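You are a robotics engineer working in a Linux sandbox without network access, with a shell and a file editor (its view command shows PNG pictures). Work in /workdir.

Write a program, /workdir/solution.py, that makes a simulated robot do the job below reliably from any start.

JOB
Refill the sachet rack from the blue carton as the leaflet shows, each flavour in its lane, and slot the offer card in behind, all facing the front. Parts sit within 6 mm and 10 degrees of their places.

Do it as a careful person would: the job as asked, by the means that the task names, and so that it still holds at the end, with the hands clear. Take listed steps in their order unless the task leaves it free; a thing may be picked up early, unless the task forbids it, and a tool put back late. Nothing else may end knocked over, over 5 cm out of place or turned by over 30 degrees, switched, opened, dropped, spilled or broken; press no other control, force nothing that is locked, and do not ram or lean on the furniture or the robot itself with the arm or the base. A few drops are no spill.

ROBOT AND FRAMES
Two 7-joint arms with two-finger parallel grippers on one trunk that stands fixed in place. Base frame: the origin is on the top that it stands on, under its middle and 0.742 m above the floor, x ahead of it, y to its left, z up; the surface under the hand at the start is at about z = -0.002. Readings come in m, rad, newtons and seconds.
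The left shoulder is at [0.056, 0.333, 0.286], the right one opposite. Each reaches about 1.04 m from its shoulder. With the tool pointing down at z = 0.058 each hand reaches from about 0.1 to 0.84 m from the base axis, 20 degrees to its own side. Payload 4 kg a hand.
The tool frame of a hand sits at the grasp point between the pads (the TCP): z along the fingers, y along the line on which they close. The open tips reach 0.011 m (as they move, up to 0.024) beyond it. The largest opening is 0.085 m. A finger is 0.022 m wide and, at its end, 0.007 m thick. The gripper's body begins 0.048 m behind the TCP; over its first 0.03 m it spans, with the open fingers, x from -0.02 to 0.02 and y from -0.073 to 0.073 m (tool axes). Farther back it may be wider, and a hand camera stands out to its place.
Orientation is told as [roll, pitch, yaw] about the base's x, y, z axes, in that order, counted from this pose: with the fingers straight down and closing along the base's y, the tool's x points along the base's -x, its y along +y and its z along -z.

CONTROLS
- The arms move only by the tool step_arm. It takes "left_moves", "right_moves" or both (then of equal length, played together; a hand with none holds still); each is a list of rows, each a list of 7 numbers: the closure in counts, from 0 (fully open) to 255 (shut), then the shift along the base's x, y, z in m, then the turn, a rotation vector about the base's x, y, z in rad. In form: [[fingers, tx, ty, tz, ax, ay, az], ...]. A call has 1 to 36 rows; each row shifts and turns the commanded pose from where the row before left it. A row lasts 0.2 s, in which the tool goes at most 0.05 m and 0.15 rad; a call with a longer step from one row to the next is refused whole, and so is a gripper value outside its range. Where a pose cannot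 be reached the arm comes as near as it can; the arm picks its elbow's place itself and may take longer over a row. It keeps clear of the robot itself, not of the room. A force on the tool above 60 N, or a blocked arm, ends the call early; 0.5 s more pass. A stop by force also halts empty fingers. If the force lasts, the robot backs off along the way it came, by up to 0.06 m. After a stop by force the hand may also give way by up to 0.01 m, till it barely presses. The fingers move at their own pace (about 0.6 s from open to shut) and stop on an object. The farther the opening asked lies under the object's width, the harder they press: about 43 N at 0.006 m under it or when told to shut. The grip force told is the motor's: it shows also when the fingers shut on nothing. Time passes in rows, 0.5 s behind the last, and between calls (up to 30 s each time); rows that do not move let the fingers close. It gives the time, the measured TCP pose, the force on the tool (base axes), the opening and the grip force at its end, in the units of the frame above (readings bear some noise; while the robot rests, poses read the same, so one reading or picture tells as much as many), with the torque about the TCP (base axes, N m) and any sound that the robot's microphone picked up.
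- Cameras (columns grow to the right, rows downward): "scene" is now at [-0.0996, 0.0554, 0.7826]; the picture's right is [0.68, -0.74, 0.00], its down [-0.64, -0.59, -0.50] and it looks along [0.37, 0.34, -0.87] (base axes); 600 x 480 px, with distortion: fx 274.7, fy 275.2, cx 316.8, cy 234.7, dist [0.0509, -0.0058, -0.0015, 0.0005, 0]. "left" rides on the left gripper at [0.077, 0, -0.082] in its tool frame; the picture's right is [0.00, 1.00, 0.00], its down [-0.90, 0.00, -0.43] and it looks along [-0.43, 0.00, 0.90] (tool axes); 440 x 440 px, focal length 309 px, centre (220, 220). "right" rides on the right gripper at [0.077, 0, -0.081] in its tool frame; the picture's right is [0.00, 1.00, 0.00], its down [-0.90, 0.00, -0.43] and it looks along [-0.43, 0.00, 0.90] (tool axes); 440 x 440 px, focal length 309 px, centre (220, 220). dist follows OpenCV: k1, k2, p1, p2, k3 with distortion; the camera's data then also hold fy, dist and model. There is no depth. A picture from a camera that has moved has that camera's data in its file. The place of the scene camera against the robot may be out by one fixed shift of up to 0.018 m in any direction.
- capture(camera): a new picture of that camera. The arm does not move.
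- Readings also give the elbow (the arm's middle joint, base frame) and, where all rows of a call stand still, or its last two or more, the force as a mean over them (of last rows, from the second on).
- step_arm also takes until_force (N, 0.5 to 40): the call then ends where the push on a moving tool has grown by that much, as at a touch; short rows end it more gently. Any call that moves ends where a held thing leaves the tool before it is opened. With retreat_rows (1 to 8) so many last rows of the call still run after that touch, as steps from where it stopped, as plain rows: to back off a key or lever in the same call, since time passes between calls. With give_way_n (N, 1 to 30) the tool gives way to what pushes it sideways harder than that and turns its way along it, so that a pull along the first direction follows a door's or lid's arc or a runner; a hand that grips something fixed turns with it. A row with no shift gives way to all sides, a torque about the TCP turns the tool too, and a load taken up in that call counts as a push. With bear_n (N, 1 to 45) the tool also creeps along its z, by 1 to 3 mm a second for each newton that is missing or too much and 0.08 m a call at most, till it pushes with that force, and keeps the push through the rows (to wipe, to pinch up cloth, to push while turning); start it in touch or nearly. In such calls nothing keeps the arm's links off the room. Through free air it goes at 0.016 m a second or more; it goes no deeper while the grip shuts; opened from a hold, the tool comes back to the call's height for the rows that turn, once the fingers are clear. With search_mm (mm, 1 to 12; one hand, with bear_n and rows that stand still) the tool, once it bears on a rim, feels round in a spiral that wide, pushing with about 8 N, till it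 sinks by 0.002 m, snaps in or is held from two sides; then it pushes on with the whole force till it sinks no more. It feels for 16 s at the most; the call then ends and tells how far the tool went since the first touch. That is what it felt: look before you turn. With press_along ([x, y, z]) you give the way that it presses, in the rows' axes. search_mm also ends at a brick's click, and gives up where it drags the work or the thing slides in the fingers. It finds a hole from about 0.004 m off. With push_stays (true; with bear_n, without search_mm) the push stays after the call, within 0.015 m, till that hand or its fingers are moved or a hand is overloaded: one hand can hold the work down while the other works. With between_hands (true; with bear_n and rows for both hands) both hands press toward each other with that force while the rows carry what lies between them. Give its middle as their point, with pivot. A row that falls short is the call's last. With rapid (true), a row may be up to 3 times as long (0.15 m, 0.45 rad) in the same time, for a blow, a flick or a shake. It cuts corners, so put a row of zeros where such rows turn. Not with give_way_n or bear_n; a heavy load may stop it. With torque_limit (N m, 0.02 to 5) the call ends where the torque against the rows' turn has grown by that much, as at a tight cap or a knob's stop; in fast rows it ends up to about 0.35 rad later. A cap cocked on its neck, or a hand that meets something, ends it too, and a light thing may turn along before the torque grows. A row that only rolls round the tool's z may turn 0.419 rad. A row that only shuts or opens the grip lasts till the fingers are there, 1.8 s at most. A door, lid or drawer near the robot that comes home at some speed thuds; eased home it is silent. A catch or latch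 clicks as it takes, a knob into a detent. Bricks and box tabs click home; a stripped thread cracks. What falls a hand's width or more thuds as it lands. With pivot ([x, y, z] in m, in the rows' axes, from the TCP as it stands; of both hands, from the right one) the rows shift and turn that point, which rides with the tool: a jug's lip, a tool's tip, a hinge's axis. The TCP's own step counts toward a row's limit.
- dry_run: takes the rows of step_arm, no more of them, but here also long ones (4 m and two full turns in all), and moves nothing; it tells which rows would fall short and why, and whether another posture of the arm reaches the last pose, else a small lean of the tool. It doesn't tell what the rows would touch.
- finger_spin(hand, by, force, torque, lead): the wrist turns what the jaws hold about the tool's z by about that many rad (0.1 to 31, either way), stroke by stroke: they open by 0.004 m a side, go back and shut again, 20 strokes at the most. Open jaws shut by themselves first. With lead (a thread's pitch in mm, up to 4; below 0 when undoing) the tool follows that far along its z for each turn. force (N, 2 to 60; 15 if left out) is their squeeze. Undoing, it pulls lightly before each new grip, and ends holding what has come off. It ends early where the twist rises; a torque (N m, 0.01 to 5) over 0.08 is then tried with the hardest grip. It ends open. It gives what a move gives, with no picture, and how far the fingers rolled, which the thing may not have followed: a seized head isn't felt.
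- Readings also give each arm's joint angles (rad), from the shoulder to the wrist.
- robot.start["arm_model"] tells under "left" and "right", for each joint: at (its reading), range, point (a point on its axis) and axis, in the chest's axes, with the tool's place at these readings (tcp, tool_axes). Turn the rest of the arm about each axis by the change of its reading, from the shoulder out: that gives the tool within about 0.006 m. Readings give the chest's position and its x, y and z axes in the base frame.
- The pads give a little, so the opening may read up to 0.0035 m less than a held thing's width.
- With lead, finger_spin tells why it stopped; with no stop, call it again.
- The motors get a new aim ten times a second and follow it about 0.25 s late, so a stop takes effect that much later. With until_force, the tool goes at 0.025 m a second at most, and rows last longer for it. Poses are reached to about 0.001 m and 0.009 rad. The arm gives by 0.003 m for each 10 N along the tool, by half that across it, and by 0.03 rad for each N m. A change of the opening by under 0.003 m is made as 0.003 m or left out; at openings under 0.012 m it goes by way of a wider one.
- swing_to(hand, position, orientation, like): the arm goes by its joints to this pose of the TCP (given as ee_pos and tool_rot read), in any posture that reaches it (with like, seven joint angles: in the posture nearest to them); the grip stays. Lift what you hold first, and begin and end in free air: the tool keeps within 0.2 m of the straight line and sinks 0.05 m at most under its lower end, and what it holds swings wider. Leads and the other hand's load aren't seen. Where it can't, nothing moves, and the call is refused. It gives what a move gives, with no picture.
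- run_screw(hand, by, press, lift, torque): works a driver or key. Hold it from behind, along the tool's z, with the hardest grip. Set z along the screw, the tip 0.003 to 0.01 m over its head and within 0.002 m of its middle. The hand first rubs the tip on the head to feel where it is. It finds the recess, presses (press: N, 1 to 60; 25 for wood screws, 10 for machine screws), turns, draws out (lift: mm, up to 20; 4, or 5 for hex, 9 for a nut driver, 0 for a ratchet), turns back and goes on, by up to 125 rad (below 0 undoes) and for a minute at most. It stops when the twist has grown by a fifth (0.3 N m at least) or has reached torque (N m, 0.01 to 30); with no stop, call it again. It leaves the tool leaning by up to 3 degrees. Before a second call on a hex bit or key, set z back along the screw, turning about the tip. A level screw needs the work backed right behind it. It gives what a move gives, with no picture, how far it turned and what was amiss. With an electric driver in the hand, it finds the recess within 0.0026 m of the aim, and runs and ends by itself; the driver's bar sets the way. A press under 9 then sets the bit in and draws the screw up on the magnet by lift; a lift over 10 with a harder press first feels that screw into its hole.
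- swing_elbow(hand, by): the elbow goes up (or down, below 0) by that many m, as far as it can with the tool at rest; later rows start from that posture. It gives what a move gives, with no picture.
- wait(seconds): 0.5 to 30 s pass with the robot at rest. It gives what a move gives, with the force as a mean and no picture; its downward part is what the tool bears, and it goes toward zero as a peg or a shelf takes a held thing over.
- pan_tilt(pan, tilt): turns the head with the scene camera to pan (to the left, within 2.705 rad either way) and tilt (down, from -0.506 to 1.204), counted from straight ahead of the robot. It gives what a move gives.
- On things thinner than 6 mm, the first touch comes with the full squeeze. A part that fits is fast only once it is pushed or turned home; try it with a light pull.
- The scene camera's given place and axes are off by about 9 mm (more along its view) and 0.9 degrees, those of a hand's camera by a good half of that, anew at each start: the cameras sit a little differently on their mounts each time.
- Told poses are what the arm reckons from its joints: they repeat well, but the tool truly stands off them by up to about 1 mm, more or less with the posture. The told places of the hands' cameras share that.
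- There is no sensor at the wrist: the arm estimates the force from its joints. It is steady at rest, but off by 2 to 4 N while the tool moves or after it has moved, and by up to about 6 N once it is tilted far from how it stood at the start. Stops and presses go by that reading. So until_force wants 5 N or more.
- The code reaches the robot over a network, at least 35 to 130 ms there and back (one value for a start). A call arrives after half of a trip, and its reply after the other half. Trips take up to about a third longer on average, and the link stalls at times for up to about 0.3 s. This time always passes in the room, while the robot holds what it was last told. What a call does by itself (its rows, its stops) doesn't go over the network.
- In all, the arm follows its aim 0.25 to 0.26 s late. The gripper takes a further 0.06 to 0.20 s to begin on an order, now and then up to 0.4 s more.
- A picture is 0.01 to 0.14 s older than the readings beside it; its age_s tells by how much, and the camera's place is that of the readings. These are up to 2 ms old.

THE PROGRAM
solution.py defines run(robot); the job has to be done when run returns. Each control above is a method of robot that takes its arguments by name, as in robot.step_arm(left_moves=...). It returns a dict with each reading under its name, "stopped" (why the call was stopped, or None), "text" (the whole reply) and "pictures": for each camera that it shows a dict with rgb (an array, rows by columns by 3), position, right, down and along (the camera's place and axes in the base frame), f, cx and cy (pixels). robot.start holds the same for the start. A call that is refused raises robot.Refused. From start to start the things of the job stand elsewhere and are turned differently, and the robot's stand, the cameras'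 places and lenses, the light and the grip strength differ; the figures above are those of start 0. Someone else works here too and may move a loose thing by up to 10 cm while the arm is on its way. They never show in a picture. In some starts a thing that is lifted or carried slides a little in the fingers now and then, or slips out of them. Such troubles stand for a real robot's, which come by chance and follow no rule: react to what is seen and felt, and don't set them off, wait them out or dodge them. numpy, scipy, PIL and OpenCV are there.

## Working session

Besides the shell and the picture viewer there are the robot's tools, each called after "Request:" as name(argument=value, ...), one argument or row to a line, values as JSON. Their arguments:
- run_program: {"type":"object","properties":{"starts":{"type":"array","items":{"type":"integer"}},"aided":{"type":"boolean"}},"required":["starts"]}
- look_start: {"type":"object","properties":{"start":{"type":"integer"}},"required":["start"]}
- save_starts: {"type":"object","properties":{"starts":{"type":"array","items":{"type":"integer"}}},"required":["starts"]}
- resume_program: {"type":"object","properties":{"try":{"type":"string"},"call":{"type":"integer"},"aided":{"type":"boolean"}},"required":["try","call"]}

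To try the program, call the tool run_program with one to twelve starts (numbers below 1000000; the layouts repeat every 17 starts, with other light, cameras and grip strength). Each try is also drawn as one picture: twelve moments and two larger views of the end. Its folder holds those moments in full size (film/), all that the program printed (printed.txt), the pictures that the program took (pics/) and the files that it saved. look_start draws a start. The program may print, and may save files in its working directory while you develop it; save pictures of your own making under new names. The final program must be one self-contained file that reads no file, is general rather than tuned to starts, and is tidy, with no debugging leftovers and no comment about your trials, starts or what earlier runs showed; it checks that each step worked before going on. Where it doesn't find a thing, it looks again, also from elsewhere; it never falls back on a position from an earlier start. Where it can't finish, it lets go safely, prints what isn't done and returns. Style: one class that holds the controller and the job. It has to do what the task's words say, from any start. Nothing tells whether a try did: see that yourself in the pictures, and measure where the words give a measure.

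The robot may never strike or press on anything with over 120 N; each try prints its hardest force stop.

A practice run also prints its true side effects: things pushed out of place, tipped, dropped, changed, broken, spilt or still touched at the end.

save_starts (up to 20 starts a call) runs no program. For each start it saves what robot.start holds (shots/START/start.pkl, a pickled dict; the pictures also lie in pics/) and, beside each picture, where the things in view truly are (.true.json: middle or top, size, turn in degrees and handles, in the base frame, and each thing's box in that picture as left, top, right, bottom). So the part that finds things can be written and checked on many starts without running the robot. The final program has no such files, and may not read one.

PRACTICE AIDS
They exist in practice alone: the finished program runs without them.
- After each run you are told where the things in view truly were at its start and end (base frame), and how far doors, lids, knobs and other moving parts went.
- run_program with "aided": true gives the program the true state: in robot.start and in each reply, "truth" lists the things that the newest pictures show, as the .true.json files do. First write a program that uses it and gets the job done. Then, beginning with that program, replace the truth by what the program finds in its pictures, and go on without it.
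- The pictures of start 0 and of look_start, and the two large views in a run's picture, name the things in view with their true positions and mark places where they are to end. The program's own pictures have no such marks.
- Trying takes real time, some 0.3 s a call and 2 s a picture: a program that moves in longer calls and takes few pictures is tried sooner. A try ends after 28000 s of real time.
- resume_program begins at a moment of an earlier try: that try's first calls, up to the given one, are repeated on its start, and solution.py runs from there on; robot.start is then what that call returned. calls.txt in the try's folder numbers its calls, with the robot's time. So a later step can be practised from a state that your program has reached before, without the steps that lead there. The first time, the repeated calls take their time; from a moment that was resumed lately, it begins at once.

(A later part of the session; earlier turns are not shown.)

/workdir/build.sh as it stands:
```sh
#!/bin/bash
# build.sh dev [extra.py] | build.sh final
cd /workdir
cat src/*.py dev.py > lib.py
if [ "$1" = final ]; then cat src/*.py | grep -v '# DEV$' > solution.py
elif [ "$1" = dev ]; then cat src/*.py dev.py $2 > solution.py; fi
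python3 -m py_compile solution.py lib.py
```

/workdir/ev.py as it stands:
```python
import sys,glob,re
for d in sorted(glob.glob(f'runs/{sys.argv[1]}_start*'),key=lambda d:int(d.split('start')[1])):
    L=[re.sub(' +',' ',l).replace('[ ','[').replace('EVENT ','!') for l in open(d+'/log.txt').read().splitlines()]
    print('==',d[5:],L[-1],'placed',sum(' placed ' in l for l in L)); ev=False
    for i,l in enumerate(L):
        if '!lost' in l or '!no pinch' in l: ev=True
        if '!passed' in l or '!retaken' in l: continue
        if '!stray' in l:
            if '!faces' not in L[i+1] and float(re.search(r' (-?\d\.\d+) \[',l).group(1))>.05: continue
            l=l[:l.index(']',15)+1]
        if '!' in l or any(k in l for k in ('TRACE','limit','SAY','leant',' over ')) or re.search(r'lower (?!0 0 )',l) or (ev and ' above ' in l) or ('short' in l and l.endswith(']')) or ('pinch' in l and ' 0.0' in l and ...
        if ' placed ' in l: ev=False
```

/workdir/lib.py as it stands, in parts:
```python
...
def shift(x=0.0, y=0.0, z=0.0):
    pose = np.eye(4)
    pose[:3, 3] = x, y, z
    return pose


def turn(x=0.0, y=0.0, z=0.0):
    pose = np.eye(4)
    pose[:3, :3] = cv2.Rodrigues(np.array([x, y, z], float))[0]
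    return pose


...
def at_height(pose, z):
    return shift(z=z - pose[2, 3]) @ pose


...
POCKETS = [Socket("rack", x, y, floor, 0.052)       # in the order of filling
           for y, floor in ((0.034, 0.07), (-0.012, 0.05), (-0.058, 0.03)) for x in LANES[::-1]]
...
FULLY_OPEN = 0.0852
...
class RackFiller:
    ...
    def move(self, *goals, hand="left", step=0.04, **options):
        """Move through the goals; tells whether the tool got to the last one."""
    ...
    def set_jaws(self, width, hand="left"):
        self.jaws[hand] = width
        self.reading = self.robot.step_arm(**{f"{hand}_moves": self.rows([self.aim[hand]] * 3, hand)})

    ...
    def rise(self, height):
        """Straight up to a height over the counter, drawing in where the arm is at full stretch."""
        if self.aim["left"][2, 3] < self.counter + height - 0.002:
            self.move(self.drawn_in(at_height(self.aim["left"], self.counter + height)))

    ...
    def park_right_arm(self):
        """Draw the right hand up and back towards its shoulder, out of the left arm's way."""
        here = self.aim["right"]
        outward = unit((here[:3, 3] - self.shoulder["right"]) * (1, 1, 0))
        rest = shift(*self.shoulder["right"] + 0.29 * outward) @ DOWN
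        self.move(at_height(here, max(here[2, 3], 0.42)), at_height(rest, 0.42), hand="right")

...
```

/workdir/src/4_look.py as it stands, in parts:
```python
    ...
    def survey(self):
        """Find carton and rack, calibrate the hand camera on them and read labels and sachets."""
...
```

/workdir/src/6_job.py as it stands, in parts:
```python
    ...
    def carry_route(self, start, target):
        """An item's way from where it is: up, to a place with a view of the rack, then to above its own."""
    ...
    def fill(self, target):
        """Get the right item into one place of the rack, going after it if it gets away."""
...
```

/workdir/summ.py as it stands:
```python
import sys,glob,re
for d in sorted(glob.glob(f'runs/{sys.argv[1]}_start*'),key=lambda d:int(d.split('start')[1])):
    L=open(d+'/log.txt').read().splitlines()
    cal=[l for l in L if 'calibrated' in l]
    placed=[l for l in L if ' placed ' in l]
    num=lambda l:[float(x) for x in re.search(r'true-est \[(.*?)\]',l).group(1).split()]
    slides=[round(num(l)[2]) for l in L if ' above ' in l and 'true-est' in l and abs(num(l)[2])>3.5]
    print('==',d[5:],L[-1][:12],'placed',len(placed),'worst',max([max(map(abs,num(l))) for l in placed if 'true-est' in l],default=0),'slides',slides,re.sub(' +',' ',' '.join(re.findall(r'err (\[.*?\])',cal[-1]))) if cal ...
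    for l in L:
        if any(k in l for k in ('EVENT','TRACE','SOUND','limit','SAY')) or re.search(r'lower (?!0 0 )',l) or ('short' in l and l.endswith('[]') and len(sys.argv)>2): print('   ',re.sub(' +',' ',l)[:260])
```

Request:
run_program(
  starts=[1,6],
  aided=true,
)

```text
start 1: the program ran to its end; ended at 420 s after 247 calls; force stops 0; side effects: none; picture: runs/023_start1/film.png
truly, at the start (base frame, m): sachet rack middle [0.296, 0.449, 0.057], turned -138.0 degrees; corn cracker sachet middle [0.415, 0.739, 0.061], turned -132.0 degrees; lime biscuit sachet middle [0.357, 0.675, 0.061], turned -132.0 degrees; sea salt cracker sachet middle [0.444, 0.712, 0.061], turned 48.0 degrees; lime biscuit sachet middle [0.474, 0.685, 0.061], turned -132.0 degrees; corn cracker sachet middle [0.416, 0.621, 0.061], turned 48.0 degrees; sea salt cracker sachet middle [0.446, 0.595, 0.061], turned -132.0 degrees; sea salt cracker sachet middle [0.533, 0.632, 0.061], turned -132.0 degrees; corn cracker sachet middle [0.476, 0.568, 0.061], turned -132.0 degrees; lime biscuit sachet middle [0.563, 0.605, 0.061], turned 48.0 degrees; offer card middle [0.117, 0.194, 0.102], turned -123.0 degrees; plum cracker sachet middle [0.387, 0.648, 0.061], turned -132.0 degrees; plum cracker sachet middle [0.504, 0.659, 0.061], turned -132.0 degrees; blue refill carton middle [0.46, 0.64, 0.027], turned -132.0 degrees; sachet rack leaflet middle [0.611, 0.242, 0.128], turned -111.0 degrees; card holder middle [0.115, 0.195, 0.011], turned -123.0 degrees
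truly, at the end (base frame, m): sachet rack middle [0.296, 0.449, 0.057], turned -138.0 degrees; corn cracker sachet middle [0.287, 0.458, 0.107], turned -138.0 degrees; lime biscuit sachet middle [0.322, 0.55, 0.087], turned -138.0 degrees; sea salt cracker sachet middle [0.254, 0.367, 0.127], turned -138.0 degrees; lime biscuit sachet middle [0.352, 0.515, 0.108], turned -138.0 degrees; corn cracker sachet middle [0.319, 0.423, 0.128], turned -138.0 degrees; sea salt cracker sachet middle [0.191, 0.433, 0.087], turned -138.0 degrees; sea salt cracker sachet middle [0.221, 0.401, 0.107], turned -138.0 degrees; corn cracker sachet middle [0.257, 0.492, 0.087], turned -138.0 degrees; lime biscuit sachet middle [0.384, 0.482, 0.128], turned -138.0 degrees; offer card middle [0.345, 0.393, 0.166], turned -138.0 degrees; plum cracker sachet middle [0.387, 0.648, 0.061], turned -132.0 degrees; sachet rack leaflet middle [0.611, 0.242, 0.128], turned -111.0 degrees; plum cracker sachet middle [0.504, 0.659, 0.061], turned -132.0 degrees; blue refill carton middle [0.46, 0.64, 0.027], turned -132.0 degrees

start 6: the program ran to its end; ended at 391 s after 241 calls; force stops 0; side effects: none; picture: runs/023_start6/film.png
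truly, at the start (base frame, m): sachet rack middle [0.326, 0.354, 0.053], turned -136.0 degrees; corn cracker sachet middle [0.446, 0.677, 0.058], turned -137.0 degrees; lime biscuit sachet middle [0.382, 0.619, 0.058], turned -137.0 degrees; sea salt cracker sachet middle [0.473, 0.648, 0.058], turned 43.0 degrees; lime biscuit sachet middle [0.5, 0.618, 0.058], turned -137.0 degrees; corn cracker sachet middle [0.437, 0.56, 0.058], turned 43.0 degrees; sea salt cracker sachet middle [0.464, 0.531, 0.058], turned -137.0 degrees; sea salt cracker sachet middle [0.554, 0.56, 0.058], turned -137.0 degrees; corn cracker sachet middle [0.491, 0.501, 0.058], turned -137.0 degrees; lime biscuit sachet middle [0.581, 0.53, 0.058], turned 43.0 degrees; offer card middle [0.116, 0.168, 0.098], turned -123.0 degrees; sachet rack leaflet middle [0.557, 0.136, 0.125], turned -125.0 degrees; plum cracker sachet middle [0.41, 0.589, 0.058], turned -137.0 degrees; plum cracker sachet middle [0.527, 0.589, 0.058], turned -137.0 degrees; blue refill carton middle [0.482, 0.575, 0.023], turned -137.0 degrees; card holder middle [0.114, 0.169, 0.007], turned -123.0 degrees
truly, at the end (base frame, m): sachet rack middle [0.326, 0.354, 0.053], turned -136.0 degrees; corn cracker sachet middle [0.315, 0.363, 0.104], turned -136.0 degrees; lime biscuit sachet middle [0.347, 0.457, 0.084], turned -136.0 degrees; sea salt cracker sachet middle [0.287, 0.27, 0.124], turned -136.0 degrees; lime biscuit sachet middle [0.378, 0.424, 0.104], turned -136.0 degrees; corn cracker sachet middle [0.351, 0.329, 0.124], turned -136.0 degrees; sea salt cracker sachet middle [0.223, 0.334, 0.084], turned -136.0 degrees; sea salt cracker sachet middle [0.254, 0.301, 0.104], turned -136.0 degrees; corn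 cracker sachet middle [0.283, 0.395, 0.084], turned -136.0 degrees; lime biscuit sachet middle [0.412, 0.391, 0.124], turned -136.0 degrees; offer card middle [0.378, 0.302, 0.162], turned -136.0 degrees; sachet rack leaflet middle [0.557, 0.136, 0.125], turned -125.0 degrees; plum cracker sachet middle [0.41, 0.589, 0.058], turned -137.0 degrees; plum cracker sachet middle [0.527, 0.589, 0.058], turned -137.0 degrees; blue refill carton middle [0.482, 0.574, 0.023], turned -137.0 degrees
```

```bash
cd /workdir && for k in 1 6; do echo == $k; grep -E "EVENT|spot|located|SAY|TRACE|track rack|lower [^0]" runs/023_start$k/log.txt | sed 's/  */ /g' | grep -v "track rack \(1.0\|0.9\).* \[ \?1\." | cut -c1-120; done
```

```text
== 1
[3 v0] spot rack 0.71 err [-28.7 13.9 -6.4] yaw -0.36
[8 v1] spot rack 1.0 err [-2.8 0.5 -4.8] yaw -0.74
[11 v2] spot carton 0.98 err [-3.4 1. -3.9] yaw -0.31
[13 v3] spot carton 0.97 err [-3.2 0.4 -3.8] yaw -0.31
[61 v14] track rack 0.98 0.97 [ 0.5 -0.1 0. ] err [ 0.3 0.3 -1.4] yaw -0.26
[95 v17] track rack 0.98 0.97 [0.6 0.2 0. ] err [ 0.5 0.6 -1.4] yaw -0.26
[128 v19] EVENT faked rack 0.011 -0.024
[137 v20] EVENT track rack 0.09 0.06 [0.9 3.9 0. ] err [ 14.3 -17.9 -1.4] yaw -6.62
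[147 v22] EVENT track rack 0.1 0.09 [-6.2 4. 0. ] err [ 7.3 -17.8 -1.4] yaw -6.62
[147 v22] spot rack 0.99 err [-0.3 0.3 -2.2] yaw -0.30
[152 v24] located rack err [-0.3 -0. -1.4] yaw -0.35
[152 v24] track rack 0.97 0.92 [0.1 0. 0. ] err [-0.2 -0. -1.4] yaw -0.36
[254 v34] EVENT faked carton -0.055 0.062
[257 v35] EVENT track carton 0.02 0.03 [-1.3 0. 0. ] err [-61.8 58.4 -1.4] yaw -3.75
[259 v36] spot carton 0.89 err [-0.3 0.2 -0.5] yaw 0.06
[260 v37] spot carton 0.94 err [-1.3 -0. -0.5] yaw 0.02
[267 v40] located carton err [-1. 0. -1.4] yaw 0.02
[349 v50] spot holder 1.0 err [1.4 1. 0.4] yaw -0.43
[356 v51] spot holder 1.0 err [ 0.2 -0.3 0.3] yaw -0.19
[363 v54] located holder err [-0.1 0.5 -1.4] yaw -0.40
[363 v54] EVENT faked holder 0.037 -0.018
[365 v55] EVENT track holder 0.06 0.06 [ 0. -3.8 0. ] err [ 39.2 -16.5 -1.4] yaw -8.19
[366 v56] spot holder 0.86 err [-4.3 0.7 14.9] yaw -0.24
[368 v57] spot holder 1.0 err [-0.4 0.2 1.2] yaw -0.13
[375 v60] located holder err [ 0. 0.4 -1.4] yaw -0.36
[383 v61] EVENT faked rack 0.058 0.002
[391 v62] EVENT track rack 0.36 0.17 [ 7.8 -2.4 0. ] err [65.9 0.4 -1.4] yaw -1.40
[397 v64] EVENT track rack 0.44 0.19 [ 8.2 -2.4 0. ] err [66.3 0.5 -1.4] yaw -1.41
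[397 v64] spot rack 1.0 err [-0. -0.1 -2.7] yaw -0.35
[402 v66] located rack err [-0.3 -0.1 -1.4] yaw -0.33
[402 v66] track rack 0.97 0.93 [ 0.1 -0.1 0. ] err [-0.2 -0.1 -1.4] yaw -0.33
== 6
[2 v0] spot rack 0.9 err [ -1.5 -14.6 0.7] yaw 0.08
[8 v1] spot rack 0.99 err [-3. 1. -5.5] yaw 0.78
[11 v2] spot carton 1.0 err [-3.1 2.4 -3.8] yaw 0.09
[13 v3] spot carton 1.0 err [-3.3 2.4 -5. ] yaw 0.07
[38 v12] EVENT faked carton 0.028 0.051
[46 v13] EVENT track carton 0.09 0.08 [3.4 3.2 0. ] err [30.3 56.4 -0.2] yaw -1.37
[48 v14] spot carton 1.0 err [0.4 1.3 0.8] yaw -0.22
[49 v15] spot carton 1.0 err [-0.1 1.7 1. ] yaw -0.18
[56 v18] located carton err [-0.2 1.7 -0.2] yaw -0.24
[109 v23] track rack 0.98 0.97 [0.4 0.1 0. ] err [ 0.9 0.8 -0.2] yaw 0.51
[244 v37] EVENT faked rack 0.001 -0.026
[246 v38] EVENT track rack 0.39 0.24 [ 0.4 -0.4 0. ] err [ 2.8 -25.4 -0.2] yaw -2.67
[251 v40] EVENT track rack 0.19 0.16 [ 0.4 -6.4 0. ] err [ 2.8 -31.4 -0.2] yaw -2.67
[251 v40] spot rack 1.0 err [ 0.4 0.4 -1.3] yaw 0.39
[255 v42] located rack err [ 0.1 0.4 -0.2] yaw 0.31
[255 v42] track rack 0.98 0.97 [-0.1 0. 0. ] err [ 0. 0.4 -0.2] yaw 0.31
[325 v50] spot holder 0.89 err [ 0.7 -1.1 2.2] yaw 0.37
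[327 v51] spot holder 1.0 err [ 0.5 -1. 2.3] yaw 0.33
[333 v54] located holder err [ 0.7 -0.3 -0.2] yaw 0.14
[333 v54] EVENT faked holder -0.013 -0.047
[336 v55] EVENT track holder 0.0 0.02 [-0. 0. 0.] err [-10.3 -47.4 -0.2] yaw -2.38
[337 v56] spot holder 1.0 err [ 0.4 -0.3 2.8] yaw -0.03
[339 v57] spot holder 1.0 err [ 0.7 -1. 2.3] yaw 0.42
[345 v60] located holder err [ 0.7 -0.5 -0.2] yaw 0.17
[354 v61] EVENT faked rack -0.019 -0.041
[363 v62] EVENT track rack 0.2 0.1 [ 3.2 -4.5 0. ] err [-13.5 -45.8 -0.2] yaw -3.12
[367 v64] EVENT track rack 0.29 0.29 [3.8 0.3 0. ] err [-12.9 -41. -0.2] yaw -3.12
[367 v64] spot rack 0.99 err [ 0.1 0.8 -1.1] yaw 0.40
[371 v66] located rack err [ 0.4 0.1 -0.2] yaw 0.36
[371 v66] track rack 0.99 0.97 [ 0.1 -0.1 0. ] err [ 0.5 -0. -0.2] yaw 0.36
```

Request:
run_program(
  starts=[7,9,10,12,15],
  aided=true,
)

```text
start 7: the program ran to its end; ended at 397 s after 242 calls; force stops 0; side effects: none; picture: runs/024_start7/film.png
truly, at the start (base frame, m): sachet rack middle [0.304, 0.375, 0.057], turned -117.0 degrees; corn cracker sachet middle [0.362, 0.742, 0.061], turned -122.0 degrees; lime biscuit sachet middle [0.316, 0.67, 0.061], turned -122.0 degrees; sea salt cracker sachet middle [0.395, 0.721, 0.061], turned 58.0 degrees; lime biscuit sachet middle [0.429, 0.7, 0.061], turned -122.0 degrees; corn cracker sachet middle [0.383, 0.627, 0.061], turned 58.0 degrees; sea salt cracker sachet middle [0.417, 0.606, 0.061], turned -122.0 degrees; sea salt cracker sachet middle [0.497, 0.657, 0.061], turned -122.0 degrees; corn cracker sachet middle [0.451, 0.584, 0.061], turned -122.0 degrees; lime biscuit sachet middle [0.531, 0.635, 0.061], turned 58.0 degrees; offer card middle [0.13, 0.157, 0.102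], turned -136.0 degrees; plum cracker sachet middle [0.349, 0.648, 0.061], turned -122.0 degrees; sachet rack leaflet middle [0.525, 0.179, 0.128], turned -124.0 degrees; plum cracker sachet middle [0.463, 0.678, 0.061], turned -122.0 degrees; blue refill carton middle [0.423, 0.653, 0.027], turned -122.0 degrees; card holder middle [0.128, 0.159, 0.011], turned -136.0 degrees
truly, at the end (base frame, m): sachet rack middle [0.304, 0.375, 0.057], turned -117.0 degrees; corn cracker sachet middle [0.292, 0.38, 0.107], turned -117.0 degrees; lime biscuit sachet middle [0.292, 0.478, 0.087], turned -116.0 degrees; sea salt cracker sachet middle [0.295, 0.283, 0.127], turned -117.0 degrees; lime biscuit sachet middle [0.332, 0.458, 0.107], turned -117.0 degrees; corn cracker sachet middle [0.334, 0.36, 0.127], turned -117.0 degrees; sea salt cracker sachet middle [0.214, 0.322, 0.087], turned -117.0 degrees; sea salt cracker sachet middle [0.254, 0.302, 0.107], turned -117.0 degrees; corn cracker sachet middle [0.25, 0.399, 0.087], turned -117.0 degrees; lime biscuit sachet middle [0.373, 0.439, 0.127], turned -117.0 degrees; offer card middle [0.369, 0.341, 0.166], turned -117.0 degrees; sachet rack leaflet middle [0.525, 0.179, 0.128], turned -124.0 degrees

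start 9: the program ran to its end; ended at 448 s after 252 calls; force stops 0; side effects: none; picture: runs/024_start9/film.png
truly, at the start (base frame, m): sachet rack middle [0.267, 0.464, 0.059], turned -133.0 degrees; corn cracker sachet middle [0.369, 0.791, 0.063], turned -126.0 degrees; lime biscuit sachet middle [0.318, 0.721, 0.063], turned -126.0 degrees; sea salt cracker sachet middle [0.401, 0.767, 0.063], turned 54.0 degrees; lime biscuit sachet middle [0.433, 0.743, 0.063], turned -126.0 degrees; corn cracker sachet middle [0.382, 0.674, 0.063], turned 54.0 degrees; sea salt cracker sachet middle [0.415, 0.65, 0.063], turned -126.0 degrees; sea salt cracker sachet middle [0.498, 0.696, 0.063], turned -126.0 degrees; corn cracker sachet middle [0.447, 0.627, 0.063], turned -126.0 degrees; lime biscuit sachet middle [0.53, 0.672, 0.063], turned 54.0 degrees; offer card middle [0.116, 0.233, 0.104], turned -124.0 degrees; plum cracker sachet middle [0.35, 0.698, 0.063], turned -126.0 degrees; sachet rack leaflet middle [0.575, 0.245, 0.13], turned -128.0 degrees; plum cracker sachet middle [0.466, 0.72, 0.063], turned -126.0 degrees; blue refill carton middle [0.424, 0.697, 0.029], turned -126.0 degrees
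truly, at the end (base frame, m): sachet rack middle [0.267, 0.464, 0.059], turned -133.0 degrees; corn cracker sachet middle [0.258, 0.473, 0.109], turned -133.0 degrees; lime biscuit sachet middle [0.284, 0.567, 0.089], turned -133.0 degrees; sea salt cracker sachet middle [0.232, 0.379, 0.129], turned -133.0 degrees; lime biscuit sachet middle [0.316, 0.535, 0.109], turned -133.0 degrees; corn cracker sachet middle [0.306, 0.425, 0.129], turned -134.0 degrees; sea salt cracker sachet middle [0.165, 0.44, 0.089], turned -133.0 degrees; sea salt cracker sachet middle [0.197, 0.409, 0.109], turned -133.0 degrees; corn cracker sachet middle [0.224, 0.504, 0.089], turned -133.0 degrees; lime biscuit sachet middle [0.352, 0.506, 0.129], turned -133.0 degrees; offer card middle [0.322, 0.413, 0.168], turned -133.0 degrees; sachet rack leaflet middle [0.575, 0.245, 0.13], turned -128.0 degrees; card holder middle [0.117, 0.232, 0.013], turned -124.0 degrees

start 10: the program ran to its end; ended at 393 s after 239 calls; force stops 0; side effects: none; picture: runs/024_start10/film.png
truly, at the start (base frame, m): sachet rack middle [0.429, 0.331, 0.06], turned -155.0 degrees; corn cracker sachet middle [0.585, 0.634, 0.064], turned -147.0 degrees; lime biscuit sachet middle [0.513, 0.587, 0.064], turned -147.0 degrees; sea salt cracker sachet middle [0.606, 0.601, 0.064], turned 33.0 degrees; lime biscuit sachet middle [0.628, 0.567, 0.064], turned -147.0 degrees; corn cracker sachet middle [0.556, 0.52, 0.064], turned 33.0 degrees; sea salt cracker sachet middle [0.578, 0.487, 0.064], turned -147.0 degrees; sea salt cracker sachet middle [0.672, 0.5, 0.064], turned -147.0 degrees; corn cracker sachet middle [0.6, 0.453, 0.064], turned -147.0 degrees; lime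 biscuit sachet middle [0.694, 0.467, 0.064], turned 33.0 degrees; offer card middle [0.123, 0.207, 0.105], turned -142.0 degrees; plum cracker sachet middle [0.534, 0.554, 0.064], turned -147.0 degrees; sachet rack leaflet middle [0.601, 0.111, 0.132], turned -129.0 degrees; blue refill carton middle [0.603, 0.527, 0.03], turned -147.0 degrees; plum cracker sachet middle [0.65, 0.534, 0.064], turned -147.0 degrees; card holder middle [0.122, 0.209, 0.014], turned -142.0 degrees
truly, at the end (base frame, m): sachet rack middle [0.429, 0.331, 0.06], turned -155.0 degrees; corn cracker sachet middle [0.423, 0.343, 0.111], turned -155.0 degrees; lime biscuit sachet middle [0.482, 0.421, 0.09], turned -155.0 degrees; sea salt cracker sachet middle [0.363, 0.263, 0.131], turned -155.0 degrees; lime biscuit sachet middle [0.502, 0.381, 0.11], turned -155.0 degrees; corn cracker sachet middle [0.442, 0.302, 0.13], turned -155.0 degrees; sea salt cracker sachet middle [0.325, 0.346, 0.09], turned -155.0 degrees; sea salt cracker sachet middle [0.344, 0.306, 0.11], turned -155.0 degrees; corn cracker sachet middle [0.404, 0.383, 0.09], turned -155.0 degrees; lime biscuit sachet middle [0.521, 0.339, 0.131], turned -155.0 degrees; offer card middle [0.462, 0.263, 0.169], turned -155.0 degrees; sachet rack leaflet middle [0.601, 0.111, 0.132], turned -129.0 degrees; plum cracker sachet middle [0.535, 0.554, 0.064], turned -147.0 degrees; plum cracker sachet middle [0.65, 0.534, 0.064], turned -147.0 degrees; blue refill carton middle [0.603, 0.527, 0.03], turned -147.0 degrees

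start 12: the program ran to its end; ended at 401 s after 247 calls; force stops 0; side effects: none; picture: runs/024_start12/film.png
truly, at the start (base frame, m): sachet rack middle [0.336, 0.339, 0.06], turned -134.0 degrees; corn cracker sachet middle [0.558, 0.612, 0.065], turned -147.0 degrees; lime biscuit sachet middle [0.486, 0.565, 0.065], turned -147.0 degrees; sea salt cracker sachet middle [0.58, 0.578, 0.065], turned 33.0 degrees; lime biscuit sachet middle [0.602, 0.545, 0.065], turned -147.0 degrees; corn cracker sachet middle [0.53, 0.498, 0.065], turned 33.0 degrees; sea salt cracker sachet middle [0.552, 0.465, 0.065], turned -147.0 degrees; sea salt cracker sachet middle [0.645, 0.478, 0.065], turned -147.0 degrees; corn cracker sachet middle [0.573, 0.431, 0.065], turned -147.0 degrees; lime biscuit sachet middle [0.667, 0.444, 0.065], turned 33.0 degrees; offer card middle [0.075, 0.177, 0.105], turned -145.0 degrees; plum cracker sachet middle [0.508, 0.532, 0.065], turned -147.0 degrees; sachet rack leaflet middle [0.598, 0.077, 0.132], turned -153.0 degrees; plum cracker sachet middle [0.624, 0.511, 0.065], turned -147.0 degrees; blue refill carton middle [0.577, 0.505, 0.03], turned -147.0 degrees; card holder middle [0.073, 0.179, 0.014], turned -145.0 degrees
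truly, at the end (base frame, m): sachet rack middle [0.336, 0.339, 0.06], turned -134.0 degrees; corn cracker sachet middle [0.327, 0.348, 0.111], turned -134.0 degrees; lime biscuit sachet middle [0.353, 0.443, 0.091], turned -134.0 degrees; sea salt cracker sachet middle [0.301, 0.254, 0.131], turned -134.0 degrees; lime biscuit sachet middle [0.386, 0.41, 0.111], turned -134.0 degrees; corn cracker sachet middle [0.361, 0.317, 0.131], turned -134.0 degrees; sea salt cracker sachet middle [0.233, 0.316, 0.091], turned -134.0 degrees; sea salt cracker sachet middle [0.265, 0.285, 0.111], turned -134.0 degrees; corn cracker sachet middle [0.294, 0.378, 0.091], turned -134.0 degrees; lime biscuit sachet middle [0.421, 0.381, 0.131], turned -134.0 degrees; offer card middle [0.39, 0.288, 0.169], turned -134.0 degrees; plum cracker sachet middle [0.508, 0.532, 0.065], turned -147.0 degrees; sachet rack leaflet middle [0.598, 0.077, 0.132], turned -153.0 degrees; blue refill carton middle [0.577, 0.505, 0.03], turned -147.0 degrees; plum cracker sachet middle [0.624, 0.511, 0.065], turned -147.0 degrees

start 15: the program ran to its end; ended at 414 s after 248 calls; force stops 0; side effects: none; picture: runs/024_start15/film.png
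truly, at the start (base frame, m): sachet rack middle [0.36, 0.352, 0.058], turned -128.0 degrees; corn cracker sachet middle [0.48, 0.709, 0.063], turned -135.0 degrees; lime biscuit sachet middle [0.42, 0.647, 0.063], turned -135.0 degrees; sea salt cracker sachet middle [0.509, 0.681, 0.063], turned 45.0 degrees; lime biscuit sachet middle [0.537, 0.653, 0.063], turned -135.0 degrees; corn cracker sachet middle [0.477, 0.591, 0.063], turned 45.0 degrees; sea salt cracker sachet middle [0.506, 0.563, 0.063], turned -135.0 degrees; sea salt cracker sachet middle [0.595, 0.597, 0.063], turned -135.0 degrees; corn cracker sachet middle [0.534, 0.535, 0.063], turned -135.0 degrees; lime biscuit sachet middle [0.623, 0.569, 0.063], turned 45.0 degrees; offer card middle [0.112, 0.221, 0.103], turned -139.0 degrees; plum cracker sachet middle [0.449, 0.619, 0.063], turned -135.0 degrees; plum cracker sachet middle [0.566, 0.625, 0.063], turned -135.0 degrees; blue refill carton middle [0.522, 0.608, 0.028], turned -135.0 degrees; sachet rack leaflet middle [0.634, 0.169, 0.13], turned -122.0 degrees
truly, at the end (base frame, m): sachet rack middle [0.36, 0.352, 0.058], turned -128.0 degrees; corn cracker sachet middle [0.349, 0.361, 0.109], turned -128.0 degrees; lime biscuit sachet middle [0.367, 0.456, 0.089], turned -128.0 degrees; sea salt cracker sachet middle [0.333, 0.265, 0.129], turned -128.0 degrees; lime biscuit sachet middle [0.404, 0.429, 0.109], turned -128.0 degrees; corn cracker sachet middle [0.387, 0.333, 0.129], turned -128.0 degrees; sea salt cracker sachet middle [0.261, 0.318, 0.089], turned -128.0 degrees; sea salt cracker sachet middle [0.296, 0.291, 0.109], turned -128.0 degrees; corn cracker sachet middle [0.314, 0.388, 0.089], turned -128.0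 degrees; lime biscuit sachet middle [0.44, 0.403, 0.129], turned -128.0 degrees; offer card middle [0.418, 0.308, 0.167], turned -128.0 degrees; sachet rack leaflet middle [0.634, 0.169, 0.13], turned -122.0 degrees; plum cracker sachet middle [0.449, 0.619, 0.063], turned -135.0 degrees
```

```bash
cd /workdir && python3 summ.py 024 | grep -v "EVENT faked\|EVENT track" | cut -c1-200; grep -h "located\|spot rack" runs/024_*/log.txt | sed 's/  */ /g' | awk '{print}' | grep "located rack\|spot rack 0\.[0-7]" | cut -c1-80; grep -h "EVENT track" runs/024_*/log.txt | awk '{print $7}' | sort -r | head -5; grep -h " track" runs/024_*/log.txt | grep -v EVENT | awk '{print $4,$6}' | sort -k2 | head -5
```

```text
== 024_start7 [397 v69] EN placed 9 worst 3.2 slides [-5] [ 0.2 0.9 -1.3] [-0.5 0.2 -1.3] cal 1
== 024_start9 [448 v72] EN placed 9 worst 3.1 slides [] [-0.2 0.4 -1.8] [-1.3 0. -1.8] cal 1
== 024_start10 [393 v70] EN placed 9 worst 1.4 slides [] [ 1.3 -0.2 -0.5] [ 0.4 -0.3 -0.5] cal 1
== 024_start12 [401 v70] EN placed 9 worst 2.5 slides [] [-0.4 0.1 -0.7] [-0.6 -0.5 -0.7] cal 1
== 024_start15 [414 v70] EN placed 9 worst 2.2 slides [-9] [ 0. 0. -0.9] [-1. -0.1 -0.9] cal 1
[159 v30] located rack err [ 1. -0.3 -0.5] yaw 0.32
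[372 v65] spot rack 0.52 err [-2.9 -1.7 4.6] yaw 0.32
[376 v67] located rack err [ 0.8 -0.7 -0.5] yaw 0.30
[320 v49] located rack err [-1.1 -0.8 -0.7] yaw 0.04
[384 v67] located rack err [-1.3 -0.9 -0.7] yaw 0.03
[114 v21] located rack err [-0.9 -0.3 -0.9] yaw 0.15
[397 v67] located rack err [-1.1 -0.5 -0.9] yaw 0.12
[198 v30] located rack err [-0.5 0.5 -1.3] yaw 0.36
[380 v66] located rack err [-0.1 0.3 -1.3] yaw 0.33
[2 v0] spot rack 0.6 err [-12.3 -2.2 -6.1] yaw 0.42
[9 v1] spot rack 0.67 err [ 8.7 -3.3 2.3] yaw -0.02
[171 v27] located rack err [-0.8 -0.2 -1.8] yaw -0.22
[430 v69] located rack err [-0.8 -0.4 -1.8] yaw -0.26
0.16
0.11
0.1
0.1
0.1
carton 0.38
rack 0.45
rack 0.46
carton 0.49
carton 0.56
```

```bash
cd /workdir && cat > x_flat.py <<'E'


def EXPERIMENT(dev):
    rng = np.random.default_rng(int(abs(np.sum(dev.robot.start["pictures"]["scene"]["rgb"], dtype=np.int64))) % 99991)
    deliver, todo = dev.deliver, {POCKETS[0]: (-0.02, 0.127, np.pi / 2), POCKETS[1]: (-0.02, -0.127, np.pi / 2)}
    def deliver_(t):
        if t in todo:
            x, y, yaw = todo.pop(t)
            grip = inv(dev.held.offset)
            lifted = dev.carry_route(dev.aim["left"] @ dev.held.offset, t)[0]
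            spot = dev.things["rack"] @ shift(x, y, 0.006) @ turn(z=yaw) @ turn(x=-0.4) @ shift(z=0.0615)
            dev.move(lifted @ grip, at_height(spot, lifted[2, 3]) @ grip)
            dev.move(spot @ grip, step=0.02)
            dev.set_jaws(FULLY_OPEN)
            dev.held = None
            dev.rise(0.3)
            return False
        return deliver(t)
    dev.deliver = deliver_
    dev.park_right_arm(); dev.survey()
    for t in POCKETS[:2]:
        dev.fill(t)
E
./build.sh dev x_flat.py
```

```text
(no output)
```

Request:
run_program(
  starts=[1,12],
  aided=true,
)

```text
start 1: the program ran to its end; ended at 358 s after 166 calls; force stops 0; side effects: none; picture: runs/025_start1/film.png
truly, at the start (base frame, m): sachet rack middle [0.296, 0.449, 0.057], turned -138.0 degrees; corn cracker sachet middle [0.415, 0.739, 0.061], turned -132.0 degrees; lime biscuit sachet middle [0.357, 0.675, 0.061], turned -132.0 degrees; sea salt cracker sachet middle [0.444, 0.712, 0.061], turned 48.0 degrees; lime biscuit sachet middle [0.474, 0.685, 0.061], turned -132.0 degrees; corn cracker sachet middle [0.416, 0.621, 0.061], turned 48.0 degrees; sea salt cracker sachet middle [0.446, 0.595, 0.061], turned -132.0 degrees; sea salt cracker sachet middle [0.533, 0.632, 0.061], turned -132.0 degrees; corn cracker sachet middle [0.476, 0.568, 0.061], turned -132.0 degrees; lime biscuit sachet middle [0.563, 0.605, 0.061], turned 48.0 degrees; offer card middle [0.117, 0.194, 0.102], turned -123.0 degrees; plum cracker sachet middle [0.387, 0.648, 0.061], turned -132.0 degrees; plum cracker sachet middle [0.504, 0.659, 0.061], turned -132.0 degrees; blue refill carton middle [0.46, 0.64, 0.027], turned -132.0 degrees; sachet rack leaflet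 middle [0.611, 0.242, 0.128], turned -111.0 degrees; card holder middle [0.115, 0.195, 0.011], turned -123.0 degrees
truly, at the end (base frame, m): sachet rack middle [0.296, 0.449, 0.057], turned -138.0 degrees; sea salt cracker sachet middle [0.448, 0.375, 0.004], turned -45.0 degrees; lime biscuit sachet middle [0.474, 0.685, 0.061], turned -132.0 degrees; corn cracker sachet middle [0.416, 0.621, 0.061], turned 48.0 degrees; sea salt cracker sachet middle [0.446, 0.595, 0.061], turned -132.0 degrees; sea salt cracker sachet middle [0.533, 0.632, 0.061], turned -132.0 degrees; corn cracker sachet middle [0.476, 0.568, 0.061], turned -132.0 degrees; lime biscuit sachet middle [0.563, 0.605, 0.061], turned 48.0 degrees; offer card middle [0.117, 0.194, 0.102], turned -123.0 degrees; sachet rack leaflet middle [0.611, 0.242, 0.128], turned -111.0 degrees; plum cracker sachet middle [0.387, 0.648, 0.061], turned -132.0 degrees; plum cracker sachet middle [0.504, 0.659, 0.061], turned -132.0 degrees; blue refill carton middle [0.46, 0.64, 0.027], turned -132.0 degrees; card holder middle [0.115, 0.195, 0.011], turned -123.0 degrees

start 12: the program ran to its end; ended at 870 s after 400 calls; force stops 0; side effects: none; picture: runs/025_start12/film.png
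truly, at the start (base frame, m): sachet rack middle [0.336, 0.339, 0.06], turned -134.0 degrees; corn cracker sachet middle [0.558, 0.612, 0.065], turned -147.0 degrees; lime biscuit sachet middle [0.486, 0.565, 0.065], turned -147.0 degrees; sea salt cracker sachet middle [0.58, 0.578, 0.065], turned 33.0 degrees; lime biscuit sachet middle [0.602, 0.545, 0.065], turned -147.0 degrees; corn cracker sachet middle [0.53, 0.498, 0.065], turned 33.0 degrees; sea salt cracker sachet middle [0.552, 0.465, 0.065], turned -147.0 degrees; sea salt cracker sachet middle [0.645, 0.478, 0.065], turned -147.0 degrees; corn cracker sachet middle [0.573, 0.431, 0.065], turned -147.0 degrees; lime biscuit sachet middle [0.667, 0.444, 0.065], turned 33.0 degrees; offer card middle [0.075, 0.177, 0.105], turned -145.0 degrees; plum cracker sachet middle [0.508, 0.532, 0.065], turned -147.0 degrees; sachet rack leaflet middle [0.598, 0.077, 0.132], turned -153.0 degrees; plum cracker sachet middle [0.624, 0.511, 0.065], turned -147.0 degrees; blue refill carton middle [0.577, 0.505, 0.03], turned -147.0 degrees; card holder middle [0.073, 0.179, 0.014], turned -145.0 degrees
truly, at the end (base frame, m): sachet rack middle [0.336, 0.339, 0.06], turned -134.0 degrees; corn cracker sachet middle [0.558, 0.612, 0.065], turned -147.0 degrees; lime biscuit sachet middle [0.486, 0.565, 0.065], turned -147.0 degrees; sea salt cracker sachet middle [0.302, 0.253, 0.131], turned -134.0 degrees; lime biscuit sachet middle [0.602, 0.545, 0.065], turned -147.0 degrees; corn cracker sachet middle [0.36, 0.317, 0.131], turned -134.0 degrees; sea salt cracker sachet middle [0.552, 0.465, 0.065], turned -147.0 degrees; sea salt cracker sachet middle [0.645, 0.478, 0.065], turned -147.0 degrees;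 corn cracker sachet middle [0.573, 0.431, 0.065], turned -147.0 degrees; lime biscuit sachet middle [0.667, 0.444, 0.065], turned 33.0 degrees; offer card middle [0.075, 0.177, 0.105], turned -145.0 degrees
```

```bash
cd /workdir && python3 ev.py 025; grep -A4 "EVENT drag" runs/025_start1/log.txt | cut -c1-250 | head -20
```

```text
== 025_start1 [358 v63] END cpu 83.2 placed 0
  [94 v23] !stray sea salt 0.51 [-0.069 0.125 0.009]
  [94 v23] !faces [-0.23 -0.2 0.05 0.75] sea true-est [0.9 -0.1 0.3] yaw -1.1 tilt 90/89
  [94 v23] !drag [0.02 -0.03 0. ] 0.049 0.004
  [152 v33] !stray sea salt 0.62 [-0.066 0.157 0.008]
  [152 v33] !faces [-0.2 -0.2 0.08 0.72] sea true-est [0. -1.2 -1.3] yaw 0.2 tilt 90/92
  [152 v33] !drag [0. 0. 0.] 0.07 0.035
  [215 v43] !stray sea salt 0.62 [-0.066 0.157 0.008]
  [215 v43] !faces [-0.22 -0.2 0.08 0.73] sea true-est [-0.3 -1.1 -1.2] yaw -0.4 tilt 90/92
  [215 v43] !drag [0. 0. 0.] 0.07 0.035
  [273 v53] !stray sea salt 0.62 [-0.065 0.156 0.008]
  [273 v53] !faces [-0.22 -0.2 0.06 0.75] sea true-est [1.1 -1. -0.3] yaw 0.1 tilt 90/90
  [273 v53] !drag [0. 0. 0.] 0.068 0.034
  [332 v63] !stray sea salt 0.62 [-0.066 0.157 0.008]
  [332 v63] !faces [-0.21 -0.21 0.08 0.73] sea true-est [0. -1.6 -0.9] yaw -0.5 tilt 90/92
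  [332 v63] !drag [0. 0. 0.] 0.07 0.035
  [358 v63] TRACE File "solution.py", line 1427, in run EXPERIMENT(dev) if "EXPERIMENT" in globals() else dev.run() File "solution.py", line 1460, in EXPERIMENT dev.fill(t)
== 025_start12 [870 v111] END cpu 149.8 placed 2
  [98 v24] !stray sea salt 0.51 [-0.062 0.127 0.009]
  [98 v24] !faces [-0.2 -0.2 0.04 0.75] sea true-est [-0.3 -0.3 -1.2] yaw -0.4 tilt 90/90
  [98 v24] !drag [0.02 -0.02 0. ] 0.055 0.007
  [157 v34] !stray sea salt 0.6 [-0.062 0.15 0.008]
  [157 v34] !faces [-0.21 -0.21 0.04 0.73] sea true-est [0.1 -1.1 -1.4] yaw -1.1 tilt 90/92
  [157 v34] !drag [0. -0.01 0. ] 0.063 0.029
  [214 v44] !stray sea salt 0.6 [-0.058 0.153 0.009]
  [214 v44] !faces [-0.22 -0.2 0.04 0.74] sea true-est [0. -0.6 -1.2] yaw -1.1 tilt 90/91
  [214 v44] !drag [0. 0. 0.] 0.067 0.032
  [272 v54] !stray sea salt 0.62 [0.037 0.184 0.007]
  [272 v54] !faces [-0.21 -0.17 -0.01 0.72] sea true-est [-1.2 -2.5 -1.9] yaw -0.2 tilt 90/92
  [272 v54] !plan 0.0852 tilt [17. 75.] [0. 0.005 -0.026]
  [308 v54] pinch left 0.0659 5.2 [0.001 -0. 0.002]
  [314 v54] !helping [-0.013 0. -0.025] [103. 150.] 0.013
  [385 v57] !faces [-0.64 -0.1 0.15 1.05] sea true-est [-1.1 1. 1. ] yaw -0.2 tilt 0/0
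  [446 v68] !stray corn 0.81 [-0.048 -0.131 0.008]
  [446 v68] !faces [-0.2 -0.01 0.28 0.28] corn true-est [0.4 -1.7 0.1] yaw 0.6 tilt 90/91
  [446 v68] !drag [-0.02 0.02 0. ] 0.043 0.027
  [521 v78] !stray corn 0.83 [-0.049 -0.149 0.007]
  [521 v78] !faces [-0.19 -0.04 0.25 0.27] corn true-est [-1.1 2.6 -0.2] yaw 0.7 tilt 90/90
  [521 v78] !plan 0.0852 tilt [30. 120.] [0. -0.002 -0.024]
  [554 v78] pinch left 0.0659 5.3 [0.001 -0. 0.002]
  [560 v78] !helping [0.027 0. 0.024] [90. 90.] 0.012
  [621 v79] lower 0.006 0 -0.0011 corn true-est [-5.5 -1.1 4.1] yaw -0.2 tilt 177/0
  [630 v81] !faces [-0.22 -0.03 0.13 0.18] corn true-est [-0.5 1.5 -1. ] yaw -0.2 tilt 180/180
  [673 v91] !stray corn 0.18 [0.172 -0.412 0.04 ]
  [673 v91] !faces [-0.13 -0.11 0.03 0.07] offe true-est [-55.7 -200.3 299.4] yaw 49.2 tilt 1/87
  [673 v91] !plan 0.034 tilt [31. 75.] [-0.013 0. 0. ]
  [702 v91] !no pinch left 0.01 0.0 [0.001 0. 0.001]
  [751 v101] !stray corn 0.06 [0.169 -0.405 0.053]
  [751 v101] !faces [-0.24 -0.07 0.05 0.23] offe true-est [21.2 311.3 174. ] yaw -84.6 tilt 1/85
  [751 v101] !plan 0.034 tilt [15. 75.] [0.013 0. 0. ]
  [783 v101] !no pinch left 0.0092 0.0 [0. -0.001 0. ]
  [833 v111] !stray corn 0.07 [0.155 -0.364 0.066]
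  [833 v111] !faces [-0.25 -0.16 -0.06 0.13] offe true-est [-220.3 232.7 46.9] yaw 149.9 tilt 1/151
  [833 v111] !plan 0.034 tilt [29. 180.] [0. 0. 0.]
  [864 v111] !no pinch left 0.0092 0.0 [0. -0. 0.]
  [870 v111] TRACE File "solution.py", line 1427, in run EXPERIMENT(dev) if "EXPERIMENT" in globals() else dev.run() File "solution.py", line 1460, in EXPERIMENT dev.fill(t
[94 v23] EVENT drag [ 0.02 -0.03  0.  ] 0.049 0.004
    STOP stopped in row 7 (left hand): the force on the tool changed  F [1.1, -0.6, 2.7]
[117 v23] short [-0.001 -0.001 -0.008] [ 0. -0. -0.] [-0.394, 0.641, -0.276, 2.07, 0.36, 0.478, 0.634] 
    STOP stopped in row 3 (left hand): the held thing left the tool;  F [0.0, 0.9, 0.2]
[121 v23] short [0.001 0.    0.141] [-0.  0. -0.] [-0.361, 0.515, -0.349, 1.972, 0.271, 0.695, 0.628] 
--
[152 v33] EVENT drag [0. 0. 0.] 0.07 0.035
    STOP stopped in row 6 (left hand): the force on the tool changed  F [1.4, 0.3, 0.0]
[175 v33] short [-0.    -0.    -0.009] [0. 0. 0.] [-0.361, 0.668, -0.342, 2.023, 0.431, 0.52, 0.496] 
[190 v38] track rack 0.81 0.62 [-0.3 -1.9  0. ] err [-0.3 -1.6 -1.1] yaw -0.19
[190 v38] track carton 0.69 0.62 [-0.8 -1.3  0. ] err [-1.5 -1.5 -1.1] yaw 0.07
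--
[215 v43] EVENT drag [0. 0. 0.] 0.07 0.035
    STOP stopped in row 5 (left hand): the force on the tool changed  F [2.4, 0.3, 0.8]
[238 v43] short [ 0.     0.    -0.009] [-0. -0.  0.] [-0.159, 0.635, -0.058, 2.032, 0.077, 0.48, 0.831] 
[253 v48] track rack 0.81 0.62 [-0.3 -1.8  0. ] err [-0.4 -1.5 -1.1] yaw -0.20
[253 v48] track carton 0.67 0.58 [-0.7 -0.3  0. ] err [-1.5 -0.6 -1.1] yaw 0.07
--
[273 v53] EVENT drag [0. 0. 0.] 0.068 0.034
    STOP stopped in row 5 (left hand): the force on the tool changed  F [0.5, 0.5, 0.1]
```

```bash
cd /workdir && python3 viz.py 025_start12 "[74,75,76,77,78,80,81,82,83,84,85,86]" 4 1 x
```

```text
(no output)
```

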